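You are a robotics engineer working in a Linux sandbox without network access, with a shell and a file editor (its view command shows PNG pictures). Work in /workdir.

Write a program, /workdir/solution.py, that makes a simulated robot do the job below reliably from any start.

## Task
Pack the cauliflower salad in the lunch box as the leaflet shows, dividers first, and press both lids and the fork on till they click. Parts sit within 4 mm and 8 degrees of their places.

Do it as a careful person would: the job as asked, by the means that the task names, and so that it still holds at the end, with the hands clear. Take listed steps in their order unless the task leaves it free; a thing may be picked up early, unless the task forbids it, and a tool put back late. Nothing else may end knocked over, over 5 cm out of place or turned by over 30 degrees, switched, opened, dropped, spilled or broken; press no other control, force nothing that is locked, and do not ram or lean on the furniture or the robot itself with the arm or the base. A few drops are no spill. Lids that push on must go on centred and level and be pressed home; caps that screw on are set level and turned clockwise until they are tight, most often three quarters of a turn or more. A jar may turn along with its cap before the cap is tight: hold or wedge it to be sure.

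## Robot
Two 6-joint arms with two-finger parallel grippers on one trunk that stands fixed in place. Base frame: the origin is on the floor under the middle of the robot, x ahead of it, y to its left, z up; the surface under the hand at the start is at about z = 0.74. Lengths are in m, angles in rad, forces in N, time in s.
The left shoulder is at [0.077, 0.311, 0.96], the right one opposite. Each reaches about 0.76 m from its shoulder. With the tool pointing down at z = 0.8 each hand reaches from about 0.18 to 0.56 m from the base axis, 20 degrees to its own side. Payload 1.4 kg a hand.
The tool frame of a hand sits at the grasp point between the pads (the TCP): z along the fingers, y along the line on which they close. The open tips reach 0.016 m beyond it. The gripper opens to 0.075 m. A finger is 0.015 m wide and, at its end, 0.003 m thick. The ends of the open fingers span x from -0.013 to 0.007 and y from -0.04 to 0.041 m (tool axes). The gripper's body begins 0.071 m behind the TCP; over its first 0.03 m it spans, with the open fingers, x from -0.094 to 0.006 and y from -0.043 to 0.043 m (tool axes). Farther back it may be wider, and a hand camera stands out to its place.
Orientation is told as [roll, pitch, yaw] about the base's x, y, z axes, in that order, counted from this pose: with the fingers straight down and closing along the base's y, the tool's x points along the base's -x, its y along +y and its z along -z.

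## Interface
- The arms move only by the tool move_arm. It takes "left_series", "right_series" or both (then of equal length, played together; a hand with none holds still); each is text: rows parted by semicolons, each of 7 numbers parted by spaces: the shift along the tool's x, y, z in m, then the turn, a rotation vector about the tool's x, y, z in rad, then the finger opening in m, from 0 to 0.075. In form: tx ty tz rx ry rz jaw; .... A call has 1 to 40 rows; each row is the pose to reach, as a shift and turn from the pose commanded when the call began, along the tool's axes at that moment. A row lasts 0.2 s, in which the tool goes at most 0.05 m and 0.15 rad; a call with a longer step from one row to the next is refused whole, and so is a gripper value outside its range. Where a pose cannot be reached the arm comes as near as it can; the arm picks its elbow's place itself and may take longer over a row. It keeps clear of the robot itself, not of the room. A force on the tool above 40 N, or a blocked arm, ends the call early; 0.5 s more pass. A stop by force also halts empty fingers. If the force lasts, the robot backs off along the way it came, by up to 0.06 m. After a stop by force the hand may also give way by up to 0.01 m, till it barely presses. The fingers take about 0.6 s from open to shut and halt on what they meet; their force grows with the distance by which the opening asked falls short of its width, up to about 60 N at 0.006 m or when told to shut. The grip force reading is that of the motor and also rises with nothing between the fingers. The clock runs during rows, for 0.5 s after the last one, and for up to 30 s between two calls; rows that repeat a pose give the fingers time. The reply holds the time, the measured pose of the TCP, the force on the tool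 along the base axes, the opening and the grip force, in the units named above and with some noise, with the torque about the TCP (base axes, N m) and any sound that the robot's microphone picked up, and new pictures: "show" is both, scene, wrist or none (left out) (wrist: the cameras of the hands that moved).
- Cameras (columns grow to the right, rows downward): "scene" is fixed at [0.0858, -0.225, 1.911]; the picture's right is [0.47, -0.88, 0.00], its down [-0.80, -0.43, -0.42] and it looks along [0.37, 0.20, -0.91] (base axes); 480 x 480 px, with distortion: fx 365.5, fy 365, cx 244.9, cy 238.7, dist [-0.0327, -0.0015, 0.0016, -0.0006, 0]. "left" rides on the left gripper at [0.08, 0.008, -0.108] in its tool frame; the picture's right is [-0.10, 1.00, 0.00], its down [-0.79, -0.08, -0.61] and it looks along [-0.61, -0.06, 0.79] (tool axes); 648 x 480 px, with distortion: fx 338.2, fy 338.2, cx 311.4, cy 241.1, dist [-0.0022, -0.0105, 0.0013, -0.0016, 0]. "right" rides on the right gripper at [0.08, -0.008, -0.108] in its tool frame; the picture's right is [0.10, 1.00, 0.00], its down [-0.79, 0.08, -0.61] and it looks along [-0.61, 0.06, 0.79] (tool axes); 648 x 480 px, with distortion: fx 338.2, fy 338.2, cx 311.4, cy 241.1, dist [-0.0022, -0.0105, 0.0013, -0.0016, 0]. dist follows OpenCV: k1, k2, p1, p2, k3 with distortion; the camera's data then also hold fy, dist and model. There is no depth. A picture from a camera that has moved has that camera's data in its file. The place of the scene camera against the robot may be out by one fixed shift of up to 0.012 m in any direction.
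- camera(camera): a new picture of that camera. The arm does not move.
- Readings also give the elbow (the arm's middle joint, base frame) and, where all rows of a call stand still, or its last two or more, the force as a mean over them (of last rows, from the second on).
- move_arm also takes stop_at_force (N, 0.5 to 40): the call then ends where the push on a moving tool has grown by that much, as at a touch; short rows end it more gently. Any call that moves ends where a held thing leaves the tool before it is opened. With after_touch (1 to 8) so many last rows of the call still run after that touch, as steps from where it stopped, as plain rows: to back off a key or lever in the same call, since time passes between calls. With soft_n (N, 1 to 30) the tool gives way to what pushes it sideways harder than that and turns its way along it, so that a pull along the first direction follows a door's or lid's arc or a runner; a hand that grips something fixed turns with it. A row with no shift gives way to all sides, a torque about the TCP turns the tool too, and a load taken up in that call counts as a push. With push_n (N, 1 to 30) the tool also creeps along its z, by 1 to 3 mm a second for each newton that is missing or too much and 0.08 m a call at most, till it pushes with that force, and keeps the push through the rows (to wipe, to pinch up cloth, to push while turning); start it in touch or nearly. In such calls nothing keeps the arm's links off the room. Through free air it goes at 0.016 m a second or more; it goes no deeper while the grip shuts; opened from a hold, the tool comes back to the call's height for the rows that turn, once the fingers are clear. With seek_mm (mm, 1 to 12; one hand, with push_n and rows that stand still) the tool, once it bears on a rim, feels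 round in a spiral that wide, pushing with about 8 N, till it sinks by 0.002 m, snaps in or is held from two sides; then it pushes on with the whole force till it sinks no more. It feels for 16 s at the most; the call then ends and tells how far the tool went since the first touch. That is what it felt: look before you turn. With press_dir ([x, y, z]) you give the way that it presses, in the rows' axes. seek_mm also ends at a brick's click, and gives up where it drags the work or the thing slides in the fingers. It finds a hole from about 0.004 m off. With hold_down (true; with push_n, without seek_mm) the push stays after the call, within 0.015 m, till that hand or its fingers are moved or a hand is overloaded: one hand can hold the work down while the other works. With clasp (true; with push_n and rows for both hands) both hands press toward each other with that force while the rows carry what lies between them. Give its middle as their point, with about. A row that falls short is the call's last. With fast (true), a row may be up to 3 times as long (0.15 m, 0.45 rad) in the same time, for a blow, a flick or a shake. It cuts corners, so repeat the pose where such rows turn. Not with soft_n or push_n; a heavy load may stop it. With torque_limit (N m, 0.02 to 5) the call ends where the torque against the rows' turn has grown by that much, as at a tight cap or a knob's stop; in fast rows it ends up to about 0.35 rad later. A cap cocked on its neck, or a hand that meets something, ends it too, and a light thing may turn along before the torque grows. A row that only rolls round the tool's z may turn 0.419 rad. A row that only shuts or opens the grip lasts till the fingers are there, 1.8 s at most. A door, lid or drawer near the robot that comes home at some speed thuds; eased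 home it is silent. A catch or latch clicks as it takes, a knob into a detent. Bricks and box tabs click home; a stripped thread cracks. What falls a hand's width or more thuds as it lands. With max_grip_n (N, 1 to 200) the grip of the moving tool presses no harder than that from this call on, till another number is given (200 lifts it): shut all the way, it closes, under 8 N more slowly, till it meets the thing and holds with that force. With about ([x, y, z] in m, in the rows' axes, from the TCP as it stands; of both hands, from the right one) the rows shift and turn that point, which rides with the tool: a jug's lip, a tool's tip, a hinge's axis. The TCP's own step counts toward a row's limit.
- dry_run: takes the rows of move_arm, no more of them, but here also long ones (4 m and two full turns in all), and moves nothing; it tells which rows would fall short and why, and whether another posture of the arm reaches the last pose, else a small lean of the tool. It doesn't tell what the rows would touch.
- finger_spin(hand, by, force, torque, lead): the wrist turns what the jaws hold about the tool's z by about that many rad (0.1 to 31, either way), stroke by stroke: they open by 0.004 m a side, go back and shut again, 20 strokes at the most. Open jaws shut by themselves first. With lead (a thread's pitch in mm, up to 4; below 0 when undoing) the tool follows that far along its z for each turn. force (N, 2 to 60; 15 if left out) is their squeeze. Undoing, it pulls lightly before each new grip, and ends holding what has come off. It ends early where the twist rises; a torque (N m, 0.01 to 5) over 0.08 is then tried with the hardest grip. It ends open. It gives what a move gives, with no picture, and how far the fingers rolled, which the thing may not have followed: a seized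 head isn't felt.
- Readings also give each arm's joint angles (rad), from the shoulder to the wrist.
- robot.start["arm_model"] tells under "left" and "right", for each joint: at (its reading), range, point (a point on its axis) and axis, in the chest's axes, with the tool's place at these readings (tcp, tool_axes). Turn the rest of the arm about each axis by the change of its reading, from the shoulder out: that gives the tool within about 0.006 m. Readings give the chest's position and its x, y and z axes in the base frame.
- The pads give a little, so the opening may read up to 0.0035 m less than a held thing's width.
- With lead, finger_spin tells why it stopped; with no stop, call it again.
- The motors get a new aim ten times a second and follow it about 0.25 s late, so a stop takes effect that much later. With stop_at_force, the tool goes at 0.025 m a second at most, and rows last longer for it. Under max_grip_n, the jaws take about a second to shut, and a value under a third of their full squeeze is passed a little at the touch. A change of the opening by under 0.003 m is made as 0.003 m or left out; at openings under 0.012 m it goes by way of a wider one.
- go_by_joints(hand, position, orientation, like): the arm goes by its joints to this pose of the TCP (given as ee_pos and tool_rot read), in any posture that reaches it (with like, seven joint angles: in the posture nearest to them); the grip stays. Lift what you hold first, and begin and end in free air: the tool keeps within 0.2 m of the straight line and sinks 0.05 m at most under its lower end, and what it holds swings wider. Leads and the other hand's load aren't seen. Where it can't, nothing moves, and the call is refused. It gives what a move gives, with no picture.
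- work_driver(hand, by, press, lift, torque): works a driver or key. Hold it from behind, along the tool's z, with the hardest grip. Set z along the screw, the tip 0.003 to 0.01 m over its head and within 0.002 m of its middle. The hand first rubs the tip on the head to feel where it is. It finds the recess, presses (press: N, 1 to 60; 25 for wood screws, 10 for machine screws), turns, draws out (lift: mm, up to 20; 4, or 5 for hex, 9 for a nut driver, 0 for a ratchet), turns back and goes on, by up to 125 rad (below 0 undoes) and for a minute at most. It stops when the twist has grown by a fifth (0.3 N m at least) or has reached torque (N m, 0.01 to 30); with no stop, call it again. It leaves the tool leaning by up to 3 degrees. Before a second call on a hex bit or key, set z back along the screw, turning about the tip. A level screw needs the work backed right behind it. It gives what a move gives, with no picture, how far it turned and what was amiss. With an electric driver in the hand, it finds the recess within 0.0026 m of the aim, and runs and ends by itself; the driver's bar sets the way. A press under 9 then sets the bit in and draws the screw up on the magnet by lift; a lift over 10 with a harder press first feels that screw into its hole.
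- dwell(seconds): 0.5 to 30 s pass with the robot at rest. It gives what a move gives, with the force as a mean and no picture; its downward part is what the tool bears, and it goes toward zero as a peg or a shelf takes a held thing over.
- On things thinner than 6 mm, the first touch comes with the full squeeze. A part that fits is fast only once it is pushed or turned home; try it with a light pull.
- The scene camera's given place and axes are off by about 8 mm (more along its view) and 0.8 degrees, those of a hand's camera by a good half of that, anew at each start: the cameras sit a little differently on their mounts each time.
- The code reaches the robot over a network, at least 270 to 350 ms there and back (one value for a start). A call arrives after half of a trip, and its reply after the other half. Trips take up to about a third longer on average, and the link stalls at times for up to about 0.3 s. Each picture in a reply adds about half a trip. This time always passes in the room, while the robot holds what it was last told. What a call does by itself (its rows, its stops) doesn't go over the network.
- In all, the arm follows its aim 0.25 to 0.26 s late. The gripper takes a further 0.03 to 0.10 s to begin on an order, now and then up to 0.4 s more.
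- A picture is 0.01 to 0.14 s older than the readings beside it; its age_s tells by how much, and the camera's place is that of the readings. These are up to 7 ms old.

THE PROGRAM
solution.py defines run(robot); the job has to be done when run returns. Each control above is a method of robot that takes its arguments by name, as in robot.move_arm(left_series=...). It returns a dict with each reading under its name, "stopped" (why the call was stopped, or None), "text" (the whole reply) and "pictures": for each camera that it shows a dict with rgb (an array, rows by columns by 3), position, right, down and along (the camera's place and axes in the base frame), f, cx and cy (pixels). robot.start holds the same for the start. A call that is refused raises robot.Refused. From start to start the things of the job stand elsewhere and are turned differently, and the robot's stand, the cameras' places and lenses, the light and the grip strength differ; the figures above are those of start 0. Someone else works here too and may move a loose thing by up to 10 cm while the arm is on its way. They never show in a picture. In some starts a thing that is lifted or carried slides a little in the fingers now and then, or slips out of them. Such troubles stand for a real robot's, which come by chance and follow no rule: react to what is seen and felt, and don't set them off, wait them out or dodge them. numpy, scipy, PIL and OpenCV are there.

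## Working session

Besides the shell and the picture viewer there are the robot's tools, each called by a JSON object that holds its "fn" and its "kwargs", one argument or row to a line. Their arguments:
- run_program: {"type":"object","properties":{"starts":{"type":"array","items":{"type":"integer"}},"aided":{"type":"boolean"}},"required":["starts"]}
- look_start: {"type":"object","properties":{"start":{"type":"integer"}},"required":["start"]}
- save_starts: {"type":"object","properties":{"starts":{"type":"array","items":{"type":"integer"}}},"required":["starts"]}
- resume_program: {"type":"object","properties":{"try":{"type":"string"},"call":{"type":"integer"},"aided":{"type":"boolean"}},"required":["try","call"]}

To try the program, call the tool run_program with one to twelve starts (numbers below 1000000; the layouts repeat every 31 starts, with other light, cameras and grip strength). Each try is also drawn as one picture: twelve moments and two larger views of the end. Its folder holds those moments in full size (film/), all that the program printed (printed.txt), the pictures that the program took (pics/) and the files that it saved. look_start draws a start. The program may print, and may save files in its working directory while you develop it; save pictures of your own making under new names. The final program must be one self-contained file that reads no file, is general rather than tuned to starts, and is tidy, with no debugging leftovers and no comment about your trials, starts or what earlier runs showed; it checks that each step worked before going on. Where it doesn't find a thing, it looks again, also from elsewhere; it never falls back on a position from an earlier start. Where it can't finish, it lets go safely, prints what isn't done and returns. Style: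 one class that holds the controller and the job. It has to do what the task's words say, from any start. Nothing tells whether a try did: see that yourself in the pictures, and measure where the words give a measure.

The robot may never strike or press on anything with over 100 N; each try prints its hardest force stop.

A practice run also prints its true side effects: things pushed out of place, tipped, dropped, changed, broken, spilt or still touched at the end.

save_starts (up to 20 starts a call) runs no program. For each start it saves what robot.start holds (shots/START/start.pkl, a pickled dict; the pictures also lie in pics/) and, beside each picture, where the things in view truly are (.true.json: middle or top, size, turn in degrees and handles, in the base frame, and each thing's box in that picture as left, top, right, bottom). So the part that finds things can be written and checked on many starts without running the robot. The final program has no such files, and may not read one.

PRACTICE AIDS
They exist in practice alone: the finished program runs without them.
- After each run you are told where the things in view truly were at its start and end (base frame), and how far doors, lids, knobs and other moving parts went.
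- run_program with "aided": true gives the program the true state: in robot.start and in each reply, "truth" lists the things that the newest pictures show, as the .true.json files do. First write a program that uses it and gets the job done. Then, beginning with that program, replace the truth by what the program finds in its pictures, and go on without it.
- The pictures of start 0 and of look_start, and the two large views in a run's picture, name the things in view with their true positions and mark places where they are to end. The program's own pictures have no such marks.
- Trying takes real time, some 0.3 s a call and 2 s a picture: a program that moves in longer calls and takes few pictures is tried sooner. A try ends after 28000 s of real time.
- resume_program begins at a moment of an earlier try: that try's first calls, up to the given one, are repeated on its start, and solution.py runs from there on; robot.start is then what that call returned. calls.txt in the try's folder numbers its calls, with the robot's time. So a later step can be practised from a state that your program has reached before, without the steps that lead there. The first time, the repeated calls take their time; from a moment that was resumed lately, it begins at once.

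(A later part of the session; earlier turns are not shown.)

```bash
cd /workdir/dev && cat src/a_base.py src/b_pics.py
```

```text
"""Packs the cauliflower salad into the lunch box as the leaflet shows.

The arms are soft and their readings are off, so the program first calibrates each arm and hand
camera on the lunch box. It then finds every part in the hand cameras' pictures, plans grips that
are clear of the surroundings, and checks each step by picture, by feel or by its click.

Lengths are in m and angles in rad. A pose is a 4 x 4 matrix; the origin of a thing is the middle
of its underside. The box's x axis points to its far wall, its y axis away from the cup rings.
"""
from types import SimpleNamespace as Record

import cv2
import numpy as np
from scipy.optimize import least_squares
from scipy.spatial.transform import Rotation

TABLE = 0.74
UP = np.array([0.0, 0.0, 1.0])
OPEN = 0.075
RELAY = 1.5         # the planner's cost of setting a thing down on its way
HOVER = 0.07        # from this far above a grip the hand takes its last look


# ---------------------------------------------------------------------------------- geometry

def frame(rot=np.eye(3), pos=(0.0, 0.0, 0.0)):
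    """Poses from rotations and positions, which may both be stacked."""
    shape = np.broadcast_shapes(np.shape(rot)[:-2], np.shape(pos)[:-1])
    pose = np.zeros(shape + (4, 4))
    pose[..., :3, :3], pose[..., :3, 3], pose[..., 3, 3] = rot, pos, 1.0
    return pose


def about(axis, angle):
    """Rotations about the x (0), y (1) or z (2) axis."""
    i, j = (axis + 1) % 3, (axis + 2) % 3
    rot = np.zeros(np.shape(angle) + (3, 3))
    rot[..., axis, axis] = 1.0
    rot[..., i, i] = rot[..., j, j] = np.cos(angle)
    rot[..., j, i], rot[..., i, j] = np.sin(angle), -np.sin(angle)
    return rot


def level(x, y, z, yaw=0.0):
    return frame(about(2, yaw), (x, y, z))


def shift(x=0.0, y=0.0, z=0.0):
    return frame(pos=(x, y, z))


def raised(pose, height):
    return shift(z=height) @ pose


def inverse(pose):
    return np.linalg.inv(pose)


def apply(pose, points):
    return points @ np.swapaxes(pose[..., :3, :3], -1, -2) + pose[..., None, :3, 3]


def moved(pose, step):
    """The pose shifted by step[:3] and turned about its own origin by the vector step[3:]."""
    return frame(Rotation.from_rotvec(step[3:]).as_matrix() @ pose[:3, :3], pose[:3, 3] + step[:3])


def offset(pose, origin):
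    """The step that takes origin to pose: the inverse of moved."""
    turn = Rotation.from_matrix(pose[..., :3, :3] @ np.swapaxes(origin[..., :3, :3], -1, -2))
    return np.concatenate([pose[..., :3, 3] - origin[..., :3, 3], turn.as_rotvec()], -1)


def length(vectors):
    return np.linalg.norm(vectors, axis=-1)


def unit(vectors):
    return vectors / (length(vectors)[..., None] + 1e-12)


def yaw_of(pose):
    return np.arctan2(pose[1, 0], pose[0, 0])


def tilt_of(pose):
    return np.arccos(np.clip(pose[2, 2], -1, 1))


def grid(*axes):
    """All combinations of the values, one to a row."""
    return np.stack(np.meshgrid(*axes, indexing="ij"), -1).reshape(-1, len(axes)).astype(float)


FINGERS_DOWN = np.diag([-1.0, 1.0, -1.0])


def attitude(heading, lean, roll=0.0):
    """Rotation of the tool; with a lean the fingers point forward along the heading."""
    return about(2, heading) @ about(1, -lean) @ about(0, roll) @ FINGERS_DOWN


def angles_of(tool):
    """Heading, lean and roll of a tool pose."""
    return Rotation.from_matrix(tool[:3, :3] @ FINGERS_DOWN).as_euler("ZYX") * (1, -1, 1)


def line(start, end, step=0.02, turn=0.08):
    """Tool poses from start (left out) to end. A change of heading alone keeps a load level."""
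    a, b = angles_of(start), angles_of(end)
    way = end[:3, 3] - start[:3, 3]
    count = int(1.25 * max(length(way) / step, length(b - a) / turn)) + 1
    speed = np.minimum(np.minimum(np.arange(count), np.arange(count)[::-1]) + 0.7, 1 + count / 6)
    share = np.cumsum(speed)[:, None] / speed.sum()
    return frame(attitude(*(a + share * (b - a)).T), start[:3, 3] + share * way)


def solid(pose, size, corner=0.0):
    """An obstacle on this pose: a block, or an upright cylinder if the corners have a radius."""
    half = np.array(size) / 2
    return Record(pose=pose @ shift(z=half[2]), half=half, corner=corner)


def carried(pose, blocks):
    """Solids that are given in the frame of a pose, in the base frame."""
    return [Record(pose=pose @ block.pose, half=block.half, corner=block.corner) for block in blocks]


def thickened(blocks, point):
    """The solids with each thin wall made thick on the side away from a point, so that a finger
    there cannot seem to reach through it."""
    grown = []
    for block in blocks:
        more = 0.007 * (block.half < 0.002) * (1, 1, 0)
        away = np.sign((block.pose[:3, 3] - point) @ block.pose[:3, :3])
        grown.append(Record(pose=block.pose @ frame(pos=more * away), half=block.half + more, corner=block.corner))
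    return grown


def distance(points, block):
    """Signed distance of points from a solid."""
    gap = np.abs((points - block.pose[:3, 3]) @ block.pose[:3, :3]) - block.half
    x, y, z = gap[..., 0] + block.corner, gap[..., 1] + block.corner, gap[..., 2]
    side = np.hypot(np.maximum(x, 0), np.maximum(y, 0)) + np.minimum(np.maximum(x, y), 0) - block.corner
    return np.hypot(np.maximum(side, 0), np.maximum(z, 0)) + np.minimum(np.maximum(side, z), 0)


def nearest(points, blocks, most):
    """The distance of points from the nearest of the solids, as far as it is less than most."""
    least = np.full(points.shape[:-1], float(most))
    low, high = points.reshape(-1, 3).min(0, initial=9), points.reshape(-1, 3).max(0, initial=-9)
    for block in blocks:
        middle, extent = block.pose[:3, 3], np.abs(block.pose[:3, :3]) @ block.half + most
        if (middle + extent > low).all() and (middle - extent < high).all():
            near = np.abs(points[..., 2] - middle[2]) < extent[2]
            near &= np.abs(points[..., 1] - middle[1]) < extent[1]
            near &= np.abs(points[..., 0] - middle[0]) < extent[0]
            least[near] = np.minimum(least[near], distance(points[near], block))
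    return least


def blocked(eye, points, block):
    """Whether the solid lies on the line of sight to each point, and not merely right at the point."""
    start = (eye - block.pose[:3, 3]) @ block.pose[:3, :3]
    way = (points - eye) @ block.pose[:3, :3] + 1e-12
    a, b = (-block.half - start) / way, (block.half - 0.001 * UP - start) / way
    enter, leave = np.minimum(a, b).max(-1), np.maximum(a, b).min(-1)
    if block.corner:
        pace = length(way[:, :2])
        closest = -(way[:, :2] @ start[:2]) / pace ** 2
        miss = length(start[:2] + closest[:, None] * way[:, :2])
        chord = np.sqrt(np.maximum(block.corner ** 2 - miss ** 2, 0)) / pace
        enter, leave = np.maximum(enter, closest - chord), np.minimum(leave, closest + chord)
    return (enter < leave) & (enter > 0) & (enter < 1 - 0.004 / length(way))


# ---------------------------------------------------------------------------------- the arm

SHOULDER = {"left": np.array([0.06, 0.3, 0.96]), "right": np.array([0.06, -0.3, 0.96])}
UPPER_ARM, FOREARM, WRIST = 0.264, np.array([0.245, 0.0, 0.06]), 0.074
TCP_IN_WRIST = np.array([0.1663, 0.0, -0.044])
TOOL_IN_WRIST = np.array([[0.0, 0.0, 1.0], [0.0, 1.0, 0.0], [-1.0, 0.0, 0.0]])
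LINKS = ((2, (0, 0, 0)), (1, (0.02, 0, 0)), (1, (0, 0, UPPER_ARM)), (1, FOREARM), (2, (WRIST, 0, 0)), (0, (0, 0, 0)))
JOINT_LOW = np.array([-2.58, -1.535, -1.03, -1.535, -1.535, -2.059])
JOINT_HIGH = np.array([2.58, 2.059, 1.48, 1.535, 1.535, 2.059])
MIDDLE = np.array([0.0, 0.24, 0.2, 1.13, 0.0, 0.0])
BACKLASH = np.radians([0.155, 0.07, 0.0, 0.08, 0.13, 0.08])
# How far a joint's command must lead it before it moves down (first row) or up.
FRICTION_LAG = np.array([[-9, -35, -19, -21, -18, -15], [9, 25, 13, 21, 18, 15]]) / 1000
JOINT_STIFFNESS = np.array([80.0, 80.0, 80.0, 10.0, 10.0, 10.0])


def chain(side, q):
    """Tool pose, points on the joints' axes and those axes, for (stacked) joint angles."""
    rot, pos, points, axes = np.eye(3), SHOULDER[side] + 0 * q[..., :3], [], []
    for joint, (axis, link) in enumerate(LINKS):
        pos = pos + rot @ np.array(link)
        rot = rot @ about(axis, q[..., joint])
        points.append(pos)
        axes.append(rot[..., axis])
    return frame(rot @ TOOL_IN_WRIST, pos + rot @ TCP_IN_WRIST), np.stack(points, -2), np.stack(axes, -2)


def forward(side, q):
    return chain(side, q)[0]


def jacobian(side, q, point=None):
    """Motion of a point that rides with the tool (the TCP if none is given) per joint."""
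    tool, points, axes = chain(side, q)
    return np.vstack([np.cross(axes, (tool[:3, 3] if point is None else point) - points).T, axes.T])


def backward(side, tool):
    """Joint angles for (stacked) tool poses; NaN where the arm is too short."""
    rot = tool[..., :3, :3] @ TOOL_IN_WRIST.T
    wrist = tool[..., :3, 3] - rot @ TCP_IN_WRIST - SHOULDER[side]
    swing = np.arctan2(wrist[..., 1], wrist[..., 0])
    rot = about(2, -swing) @ rot
    pitch = np.arctan2(-rot[..., 2, 0], rot[..., 0, 0])
    x = length(wrist[..., :2]) - 0.02 - WRIST * np.cos(pitch)
    z = wrist[..., 2] + WRIST * np.sin(pitch)
    fore = length(FOREARM)
    cosine = (x * x + z * z - UPPER_ARM ** 2 - fore ** 2) / (2 * UPPER_ARM * fore)
    bend = np.arccos(np.where(np.abs(cosine) < 1, cosine, np.nan))
    lift = np.arctan2(x, z) - np.arctan2(fore * np.sin(bend), UPPER_ARM + fore * np.cos(bend))
    elbow = bend - np.arctan2(FOREARM[0], FOREARM[2])
    return np.stack([swing, lift, elbow, pitch - lift - elbow, np.arcsin(np.clip(rot[..., 1, 0], -1, 1)),
                     np.arctan2(-rot[..., 1, 2], rot[..., 1, 1])], -1)


def read_joints(side, reply):
    """Joint angles from a reply, sharpened by the more finely told pose of the tool."""
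    a, sign = reply[side + "_joint angles"], 1 if side == "right" else -1
    q = np.array([sign * a[0], a[1], a[3] - np.pi / 2, a[4], sign * (np.pi / 2 - a[5]), sign * a[6]])
    roll, pitch, yaw = reply[side + "_tool_rot"]
    told = frame(attitude(yaw, -pitch, roll), reply[side + "_ee_pos"])
    weight = np.repeat([10.0, 1.7], 3)
    rows = np.vstack([jacobian(side, q) * weight[:, None], np.eye(6)])
    return q + np.linalg.lstsq(rows, np.r_[offset(told, forward(side, q)) * weight, np.zeros(6)], rcond=None)[0]


def joint_errors(errors, q):
    """True less read joint angles: zero offsets, and sag under the weight of the links."""
    fore = np.cos(q[..., 1] + q[..., 2] - 0.24)
    hand = np.cos(q[..., 1] + q[..., 2] + q[..., 3])
    load = np.zeros(np.shape(q))
    load[..., 3] = 1.35 * hand
    load[..., 2] = load[..., 3] + 5.1 * fore
    load[..., 1] = load[..., 2] + 8.2 * np.sin(q[..., 1])
    return errors[:6] + np.r_[0, errors[17:20], 0, 0] * load


def stand_error(side, errors):
    """The shift and tilt of the arm's foot, given that the TCP is read about right in a middle posture."""
    foot = shift(*SHOULDER[side])
    drift = forward(side, MIDDLE + joint_errors(errors, MIDDLE))[:3, 3] - forward(side, MIDDLE)[:3, 3]
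    return moved(foot, np.r_[errors[6:9] - drift, errors[9:11], 0]) @ inverse(foot)


def true_tool(side, errors, q):
    return stand_error(side, errors) @ forward(side, q + joint_errors(errors, q))


def true_mount(mount, errors):
    return moved(mount, errors[11:17])


# Errors of an arm: 6 joint zeros, shift (3) and tilt (2) of its foot, camera mount (6), sag (3).
USUAL_ERRORS = np.r_[np.zeros(17), 0.0008, 0.0, 0.009]
ERROR_SPREAD = np.r_[0.015, 0.015, 0.015, 0.04, 0.04, 0.06, [0.003] * 3, [0.01] * 2, [0.006] * 3, [0.008] * 3, 0.001, 0.001, 0.004]
FINGERTIP = np.array([0.0065, 0.0015, 0.015])       # the corner that the camera sees, from the pad


def wrist_motor(side, tools):
    """Points on the motor that stands out from the wrist, away from the robot, for (stacked) tool poses."""
    wrist = apply(tools, -TCP_IN_WRIST[None] @ TOOL_IN_WRIST)
    across = unit(np.cross(UP, wrist - SHOULDER[side]))
    axis = unit(np.cross(tools[..., None, :3, 2], across))
    along, around = grid([0.055, 0.091], np.arange(8) * np.pi / 4).T[..., None]
    return wrist + along * axis + 0.031 * (np.cos(around) * across + np.sin(around) * np.cross(axis, across))


def finger(jaw, z):
    """The four corners of a finger's cross-section at each z of the tool frame, in mm."""
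    back = np.interp(-z, [-16, 7, 27, 37, 49], [-5, -26, -43, -58, -90])
    thick = np.interp(-z, [-16, 10, 19, 31, 50], [3, 7.5, 11, 16, 25])
    return np.stack([np.c_[x, 500 * jaw + y, z] for x in (0 * z + 7, back) for y in (0 * z, thick)], 1)


def hand_points(jaw):
    """Points on the edges of the fingers, and on the gripper, wrist and camera, in the tool frame."""
    edges = finger(jaw, np.r_[np.arange(16, -50, -3.5), -56]).reshape(-1, 3)
    around = np.linspace(0, 2 * np.pi, 10, endpoint=False)
    rest = [grid([-94, 6], np.linspace(-1, 1, 9) * max(43, 500 * jaw + 15), [-56, -86]),
            grid(np.linspace(-80, -8, 6), [-43, 43], [-56, -86]),
            (80, 0, -108) + grid([-22, 0, 22], [-26, 0, 26], [-1, 25]) @ about(1, -0.66) * (1, 1, -1)]
    rest += [np.c_[-44 + r * np.cos(around), r * np.sin(around), 0 * around + h]
             for r, h in ((30, -125), (42, -170), (48, -240))]
    return np.vstack([edges, edges * (1, -1, 1)] + rest) / 1000


# ---------------------------------------------------------------------------------- pictures

def lens(view, points):
    """Pixels of points that are given in the camera's own frame."""
    x, y = np.moveaxis(points[..., :2] / np.maximum(points[..., 2:], 1e-3), -1, 0)
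    k1, k2, p1, p2, k3 = view.dist
    r = np.minimum(x * x + y * y, 2.5)
    gain = 1 + r * (k1 + r * (k2 + r * k3))
    bent = np.stack([x * gain + 2 * p1 * x * y + p2 * (r + 2 * x * x),
                     y * gain + 2 * p2 * x * y + p1 * (r + 2 * y * y)], -1)
    return bent * view.focal + view.centre


def project(view, points):
    return lens(view, (points - view.pose[:3, 3]) @ view.pose[:3, :3])


def rays(view, pixels):
    matrix = np.array([[view.focal[0], 0, view.centre[0]], [0, view.focal[1], view.centre[1]], [0, 0, 1]])
    flat = cv2.undistortPoints(np.array(pixels, float).reshape(-1, 1, 2), matrix, view.dist).reshape(-1, 2)
    return np.c_[flat, np.ones(len(flat))] @ view.pose[:3, :3].T


def on_height(view, pixels, z):
    """Where the pixels' lines of sight meet a level plane."""
    way = rays(view, pixels)
    return view.pose[:3, 3] + way * ((z - view.pose[2, 3]) / np.minimum(way[:, 2], -0.05))[:, None]


def in_view(view, point):
    """Whether the point is in the picture and not behind the gripper."""
    ahead = unit(point - view.pose[:3, 3]) @ view.pose[:3, 2] > 0.5
    return ahead and sample(view.gripper, project(view, point[None]), outside=1.0).item() < 0.5


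def sample(image, pixels, outside=None):
    pixels = np.clip(pixels, -1e4, 1e4).astype(np.float32).reshape((len(pixels), -1, 2))
    border = dict(borderMode=cv2.BORDER_REPLICATE) if outside is None else dict(borderValue=outside)
    return cv2.remap(image, pixels[..., 0], pixels[..., 1], cv2.INTER_LINEAR, **border)


def ramp(values, low, high):
    return np.clip((values - low) / (high - low), 0, 1).astype(np.float32)


def disc(radius):
    return cv2.getStructuringElement(cv2.MORPH_ELLIPSE, (2 * radius + 1, 2 * radius + 1))


def blobs(mask, least):
    """The pixels (column, row) of each connected patch of at least that area, the largest first."""
    count, labels, stats, _ = cv2.connectedComponentsWithStats(mask.astype(np.uint8))
    order = sorted(range(1, count), key=lambda i: -stats[i, cv2.CC_STAT_AREA])
    return [np.argwhere(labels == i)[:, ::-1] for i in order if stats[i, cv2.CC_STAT_AREA] >= least]


def band(values, a, b, c, d):
    return ramp(values, a, b) * ramp(values, d, c)


def colour(view, name):
    """How well each pixel matches a named colour, from 0 to 1."""
    if name not in view.colours:
        r, g, b = np.moveaxis(cv2.GaussianBlur(view.image, (0, 0), 0.7) + 6, -1, 0)
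        view.colours[name] = COLOURS[name](np.log(r / g), np.log(b / g), g).astype(np.float16)
    return view.colours[name].astype(np.float32)


# By the logarithms of red and of blue over green, and by brightness, in pictures that give the gripper this grey.
GRIPPER_GREY = 42.5
COLOURS = {
    "teal": lambda r, b, g: ramp(r - np.minimum(b + 0.1, 0), -0.13, -0.32),
    "not teal": lambda r, b, g: 1 - COLOURS["teal"](r, b, g),
    "white": lambda r, b, g: band(r, -0.45, -0.25, 0.08, 0.16) * ramp(b, -0.24, -0.14) * ramp(g, 55, 80),
    "cream": lambda r, b, g: band(r + 0.7 * b, -0.4, -0.22, -0.01, 0.03) * band(b, -0.26, -0.19, -0.05, -0.015)
                             * ramp(g, 50, 75),
    "pale green": lambda r, b, g: band(r, -0.33, -0.24, -0.03, 0.03) * band(b, -0.62, -0.52, -0.17, -0.09)
                                  * ramp(g, 65, 95),
    "stalk": lambda r, b, g: ramp(r + b, -0.11, -0.16) * band(b, -0.5, -0.4, -0.15, -0.11) * band(r, -0.3, -0.2, 0.12, 0.17),
    "dark green": lambda r, b, g: band(r - 0.3 * b, -0.42, -0.3, 0.3, 0.4) * ramp(r + b, -0.1, -0.22) * ramp(g, 85, 60),
    "cucumber": lambda r, b, g: np.maximum(COLOURS["pale green"](r, b, g), COLOURS["dark green"](r, b, g)),
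    "pot": lambda r, b, g: np.maximum(COLOURS["pale green"](r, b, g), COLOURS["white"](r, b, g)),
    "green": lambda r, b, g: ramp(r, 0.0, -0.2) * ramp(b, -0.45, -0.62) * ramp(g, 25, 40),
    "yellow": lambda r, b, g: band(r, -0.2, -0.05, 0.4, 0.48) * ramp(b, -0.45, -0.7),
    "orange": lambda r, b, g: ramp(r, 0.27, 0.4) * ramp(b + 3 * r, -0.1, 0.2),
}


def cleared(view):
    """The view with the contrast restored that the box's hazy lid takes away."""
    return Record(**{**vars(view), "image": np.clip(125 + 1.7 * (view.image - 125), 0, 255), "colours": {}, "ceiling": 255})


def gripper_mask(view, mount, jaw):
    """Where the fingers and the gripper's body cover the picture."""
    cuts = finger(jaw, np.array([16.0, 3, -10, -19, -31, -50, -70]))
    pieces = [np.vstack(pair) * (1, side, 1) for pair in zip(cuts, cuts[1:]) for side in (1, -1)]
    pieces.append(np.vstack([grid([-94, 6], [-20, 20], [-62]), grid([-94, 6], [-42, 42], [-70, -86])]))
    mask = np.zeros(view.image.shape[:2], np.uint8)
    for corners in pieces:
        pixels = lens(view, apply(inverse(mount), corners / 1000))
        cv2.fillConvexPoly(mask, cv2.convexHull(np.int32(np.rint(pixels))), 1)
    return mask


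def grey_of(pixels):
    """The mean colour of the gripper's pixels, without glints and stray background."""
    light = pixels.sum(1)
    return pixels[light < 1.5 * np.median(light)].mean(0)


def fingertip_pixels(views):
    """The two fingertips: what stays dark while the background changes from picture to picture."""
    light = np.max([view.image.max(2) for view in views], 0).astype(np.float32)
    soft = cv2.GaussianBlur(light, (0, 0), 1)
    dark = soft < np.median(soft[440:, 250:400]) + 45
    pixels = blobs(cv2.morphologyEx(dark.astype(np.uint8), cv2.MORPH_OPEN, disc(2)), 1)[0]
    tips = []
    for half in (pixels[pixels[:, 0] < 310], pixels[pixels[:, 0] >= 310]):
        u, v = np.rint(half[half[:, 1] <= half[:, 1].min() + 1].mean(0)).astype(int)
        patch = cv2.resize(light[v - 9:v + 12, u - 12:u + 13], None, fx=8, fy=8, interpolation=cv2.INTER_CUBIC)
        rows, columns = np.nonzero(patch < (np.median(patch[:32]) + patch[120:].min()) / 2)
        top = np.sort(rows)[20]
        tips.append((np.array([columns[rows < top + 16].mean(), top]) + 0.5) / 8 - 0.5 + (u - 12, v - 9))
    return np.array(tips)


def find_edges(view, name, pixels, normals, width):
    """The best edge along each outward normal: how far off it is, its merit, and whether the place
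    is in view and not lost in glare. An edge counts most where the named colour ends at it."""
    steps = np.arange(-width - 4, width + 4.01, 0.5)
    strip = pixels[:, None] + steps[:, None] * normals[:, None]
    hidden = cv2.dilate(sample(view.gripper, strip, outside=1.0), np.ones((1, 11), np.uint8)) > 0
    kernel = np.float32([[1, 1, 1, 1, 1, 0, -1, -1, -1, -1, -1]]) / 5
    across = sample(view.image, strip)
    middle = len(steps) // 2
    shown = ~hidden[:, middle] & (across[:, middle - 4:middle + 5].min((1, 2)) < 0.96 * view.ceiling)
    change = cv2.filter2D(np.log(across + 25), -1, kernel)
    contrast = np.hypot(change.mean(2), 2.5 * np.ptp(change, axis=2))
    fall = cv2.filter2D(sample(colour(view, name), strip), -1, kernel)
    merit = ramp(contrast, 0.05, 0.2) * (0.4 + 0.6 * np.minimum(1.25 * fall, 1))
    merit[hidden] = merit[:, :8] = merit[:, -8:] = 0
    rank = merit * (1 - 0.3 * np.abs(steps) / steps[-1]) * (1 + 0.3 * np.sqrt(contrast))
    best, each = np.clip(rank.argmax(1), 8, len(steps) - 9), np.arange(len(pixels))
    across = across[each[:, None], best[:, None] + np.arange(-5, 6)]
    outer = across[:, -2:].mean(1, keepdims=True)
    jump = across[:, :2].mean(1, keepdims=True) - outer
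    cover = np.clip(((across - outer) * jump).sum(-1) / ((jump ** 2).sum(-1) + 1e-6), 0, 1)
    return steps[best] + (cover.sum(1) - 5.5) / 2, merit[each, best], shown


def outline(view, corners, spacing):
    """Evenly spaced points on the outline of a convex body, with the outward normals in the picture."""
    eye = view.pose[:3, 3]
    shadow = (corners[:, :2] - eye[:2]) / np.maximum(eye[2] - corners[:, 2:], 0.005)
    hull = corners[cv2.convexHull(np.float32(shadow), returnPoints=False).ravel()]
    sides = np.roll(hull, -1, 0) - hull
    run = np.r_[0, np.cumsum(length(sides))]
    along = np.arange(spacing / 2, run[-1], spacing)
    index = np.searchsorted(run, along) - 1
    points = hull[index] + unit(sides[index]) * (along - run[index])[:, None]
    tangent = unit(project(view, points + 1e-4 * unit(sides[index])) - project(view, points))
    return points, np.c_[-tangent[:, 1], tangent[:, 0]]


def part(corners, name, spacing=0.002, above=-1.0, weight=1.0, behind=(), rough=0.0):
    """A convex piece of a thing, its colour and how rough its outline is. That counts from a height
    on, and where it is not behind the solids that stand for other pieces."""
    return Record(corners=corners, colour=name, spacing=spacing, above=above, weight=weight, behind=behind, rough=rough)


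def edge_marks(view, pose, piece, width, screens):
    """Points of a part's outline with the edges that the picture shows near them."""
    points, normals = outline(view, apply(pose, piece.corners), piece.spacing)
    own, pixels, eye = apply(inverse(pose), points), project(view, points), view.pose[:3, 3]
    scale = max(width / 6, 0.5, piece.rough * view.focal[0] / length(pose[:3, 3] - eye))
    gaps, merit, shown = find_edges(view, piece.colour, pixels, normals, max(width, int(3 * scale)))
    wanted = own[:, 2] > piece.above
    free = wanted & ((points - eye) @ view.pose[:3, 2] > 0.03)
    for block in list(screens) + carried(pose, piece.behind):
        free &= ~blocked(eye, points, block)
    good = free & (merit > 0.25)
    return Record(view=view, own=own[good], normals=normals[good], edges=(pixels + gaps[:, None] * normals)[good],
                  merit=merit[good], weight=piece.weight, scale=np.full(good.sum(), scale),
                  wanted=wanted.sum(), visible=(free & (shown | good)).sum())


def fit(views, guess, parts, spread, widths, screens=(), axes=np.eye(3)):
    """Moves a pose till the outlines of its parts lie on the edges in the pictures.

    spread is the uncertainty of the guess along and about the axes, widths are the search widths in
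    pixels, and screens are solids that may hide the thing. Also tells how much of the outline was
    in view, as a part (seen) and in points (visible), and the share of that which was matched.
    """
    root = np.kron(np.eye(2), axes) / spread
    pose, prior = guess, root @ root.T
    for width in widths:
        marks = [edge_marks(view, pose, piece, width, screens) for view in views for piece in parts]
        visible = sum(mark.visible for mark in marks)
        seen = visible / max(sum(mark.wanted for mark in marks), 1)
        if sum(len(mark.own) for mark in marks) < 6:
            return Record(pose=guess, information=prior, share=0.0, seen=seen, visible=visible)
        merit = np.concatenate([mark.merit for mark in marks])
        trust = np.concatenate([mark.merit * mark.weight for mark in marks]) ** 2
        scale, firm = np.concatenate([mark.scale for mark in marks]), prior * (10 if width > 10 else 1)
        for _ in range(4):
            misses, rows = [], []
            for mark in marks:
                points = apply(pose, mark.own)
                along = (project(mark.view, points + np.eye(4, 3)[:, None] * 1e-5) - mark.edges) * mark.normals
                slope = (along[:3] - along[3]).sum(-1).T / 1e-5
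                misses.append(along[3].sum(-1))
                rows.append(np.c_[slope, np.cross(points - pose[:3, 3], slope)])
            misses, rows = np.concatenate(misses), np.vstack(rows)
            weights = trust / (scale ** 2 + misses ** 2)
            information = rows.T @ (rows * weights[:, None]) + firm
            pose = moved(pose, -np.linalg.solve(information, rows.T @ (weights * misses) + firm @ offset(pose, guess)))
    share = merit[np.abs(misses) < 2.5 * scale].sum() / visible
    return Record(pose=pose, information=information, share=share, seen=seen, visible=visible)


def spot(points, name, poor=0.1, good=0.5, behind=()):
    """Points within a thing, the colour that they show, and what share of it is poor or good."""
    return Record(points=points, colour=name, poor=poor, good=good, behind=behind)


def filling(views, pose, area, screens, lenient):
    """How well the pictures show the colour of a spot, from 0 to 1. If lenient, glare counts as hidden."""
    points = apply(pose, area.points)
    count = len(points) / 8
    total = count * (0.25 * area.poor + 0.75 * area.good)
    for view in views:
        pixels = project(view, points)
        free = sample(view.gripper, pixels, outside=1.0).ravel() < 0.5
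        if lenient:
            free &= sample(view.image, pixels).min(-1).ravel() < 0.85 * view.ceiling
        for block in list(screens) + carried(pose, area.behind):
            free &= ~blocked(view.pose[:3, 3], points, block)
        total, count = total + sample(colour(view, area.colour), pixels).ravel()[free].sum(), count + free.sum()
    return float(ramp(total / count, area.poor, area.good))


def box_guesses(view):
    """Rough poses of the box from the largest filled patches of its colour. Such a patch may be cut
    off at any side, and the camera's pitch may be well off."""
    filled = cv2.morphologyEx((colour(view, "teal") > 0.5).astype(np.uint8), cv2.MORPH_CLOSE, disc(3))
    for pixels in blobs(cv2.morphologyEx(filled, cv2.MORPH_OPEN, disc(4)), 3000)[:2]:
        for share in ((0.5, 0.5), (0, 0), (0, 1), (1, 0), (1, 1)):
            for pitch in (0, -0.06, 0.06, -0.12, 0.12):
                pitched = Record(**{**vars(view), "pose": view.pose @ frame(about(0, pitch))})
                points = on_height(pitched, pixels[::7], TABLE + 0.03)
                yaw = (np.radians(cv2.minAreaRect(np.float32(points[:, :2]))[2]) + np.pi / 4) % (np.pi / 2) - np.pi / 4
                own = (points @ about(2, yaw))[:, :2]
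                spare = np.minimum(np.ptp(own, axis=0) - BOX_SIZE[:2] - 0.02, 0)
                middle = (own.min(0) + own.max(0)) / 2 + spare * (np.array(share) - 0.5)
                yield view.pose @ inverse(pitched.pose) @ level(0, 0, TABLE, yaw) @ shift(*middle)


def evidence(views, name, xs, ys, height):
    """A map of a level plane: how well the views agree that each cell has this colour."""
    cells, total, weights = grid(xs, ys, [TABLE + height]), 0, 0
    for view in views:
        way = cells - view.pose[:3, 3]
        pixels = project(view, cells).reshape(len(xs), len(ys), 2)
        weight = ((unit(way) @ view.pose[:3, 2] > 0.5) / np.maximum(length(way), 0.25) ** 3).reshape(pixels.shape[:2])
        weight *= 1 - sample(view.gripper, pixels, outside=1.0)
        total, weights = total + weight * sample(colour(view, name), pixels), weights + weight
    return np.float32(total / (weights + 2))


def patches(views, face, low, high, count, lift=0.0):
    """The poses, within these bounds and so far above the table, at which a coloured face stands
    out most from its surround."""
    cell = 0.002
    rim = int(max(face.size) / 2 / cell) + 12
    steps = np.arange(-rim, rim + 1) * cell
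    xs, ys = (np.arange(a + steps[0], b + steps[-1], cell) for a, b in zip(low, high))
    seen = evidence(views, face.colour, xs, ys, face.height + lift)
    xs, ys, scores = xs[rim:-rim], ys[rim:-rim], []
    yaws = np.arange(0, np.pi, 0.05) if face.size[0] != face.size[1] else [0.0]
    for yaw in yaws:
        shape = solid(level(0, 0, -0.5, yaw), (*face.size, 1), face.corner)
        gap = distance(grid(steps, steps, [0]), shape).reshape(len(steps), -1)
        inside, around = gap < 0, (gap > 0.012) & (gap < 0.022)
        kernel = np.float32(inside / inside.sum() - 0.8 * around / around.sum())
        scores.append(cv2.filter2D(seen, -1, kernel)[rim:-rim, rim:-rim])
    score, turn, poses = np.max(scores, 0), np.argmax(scores, 0), []
    while len(poses) < count and score.max() > 0.2:
        i, j = np.unravel_index(score.argmax(), score.shape)
        poses.append(level(xs[i], ys[j], TABLE + lift, yaws[turn[i, j]]))
        shape = solid(raised(poses[-1], -0.5), (*face.size, 1), face.corner)
        score[distance(grid(xs, ys, [TABLE]), shape).reshape(score.shape) < 0.016] = 0
    return poses
```

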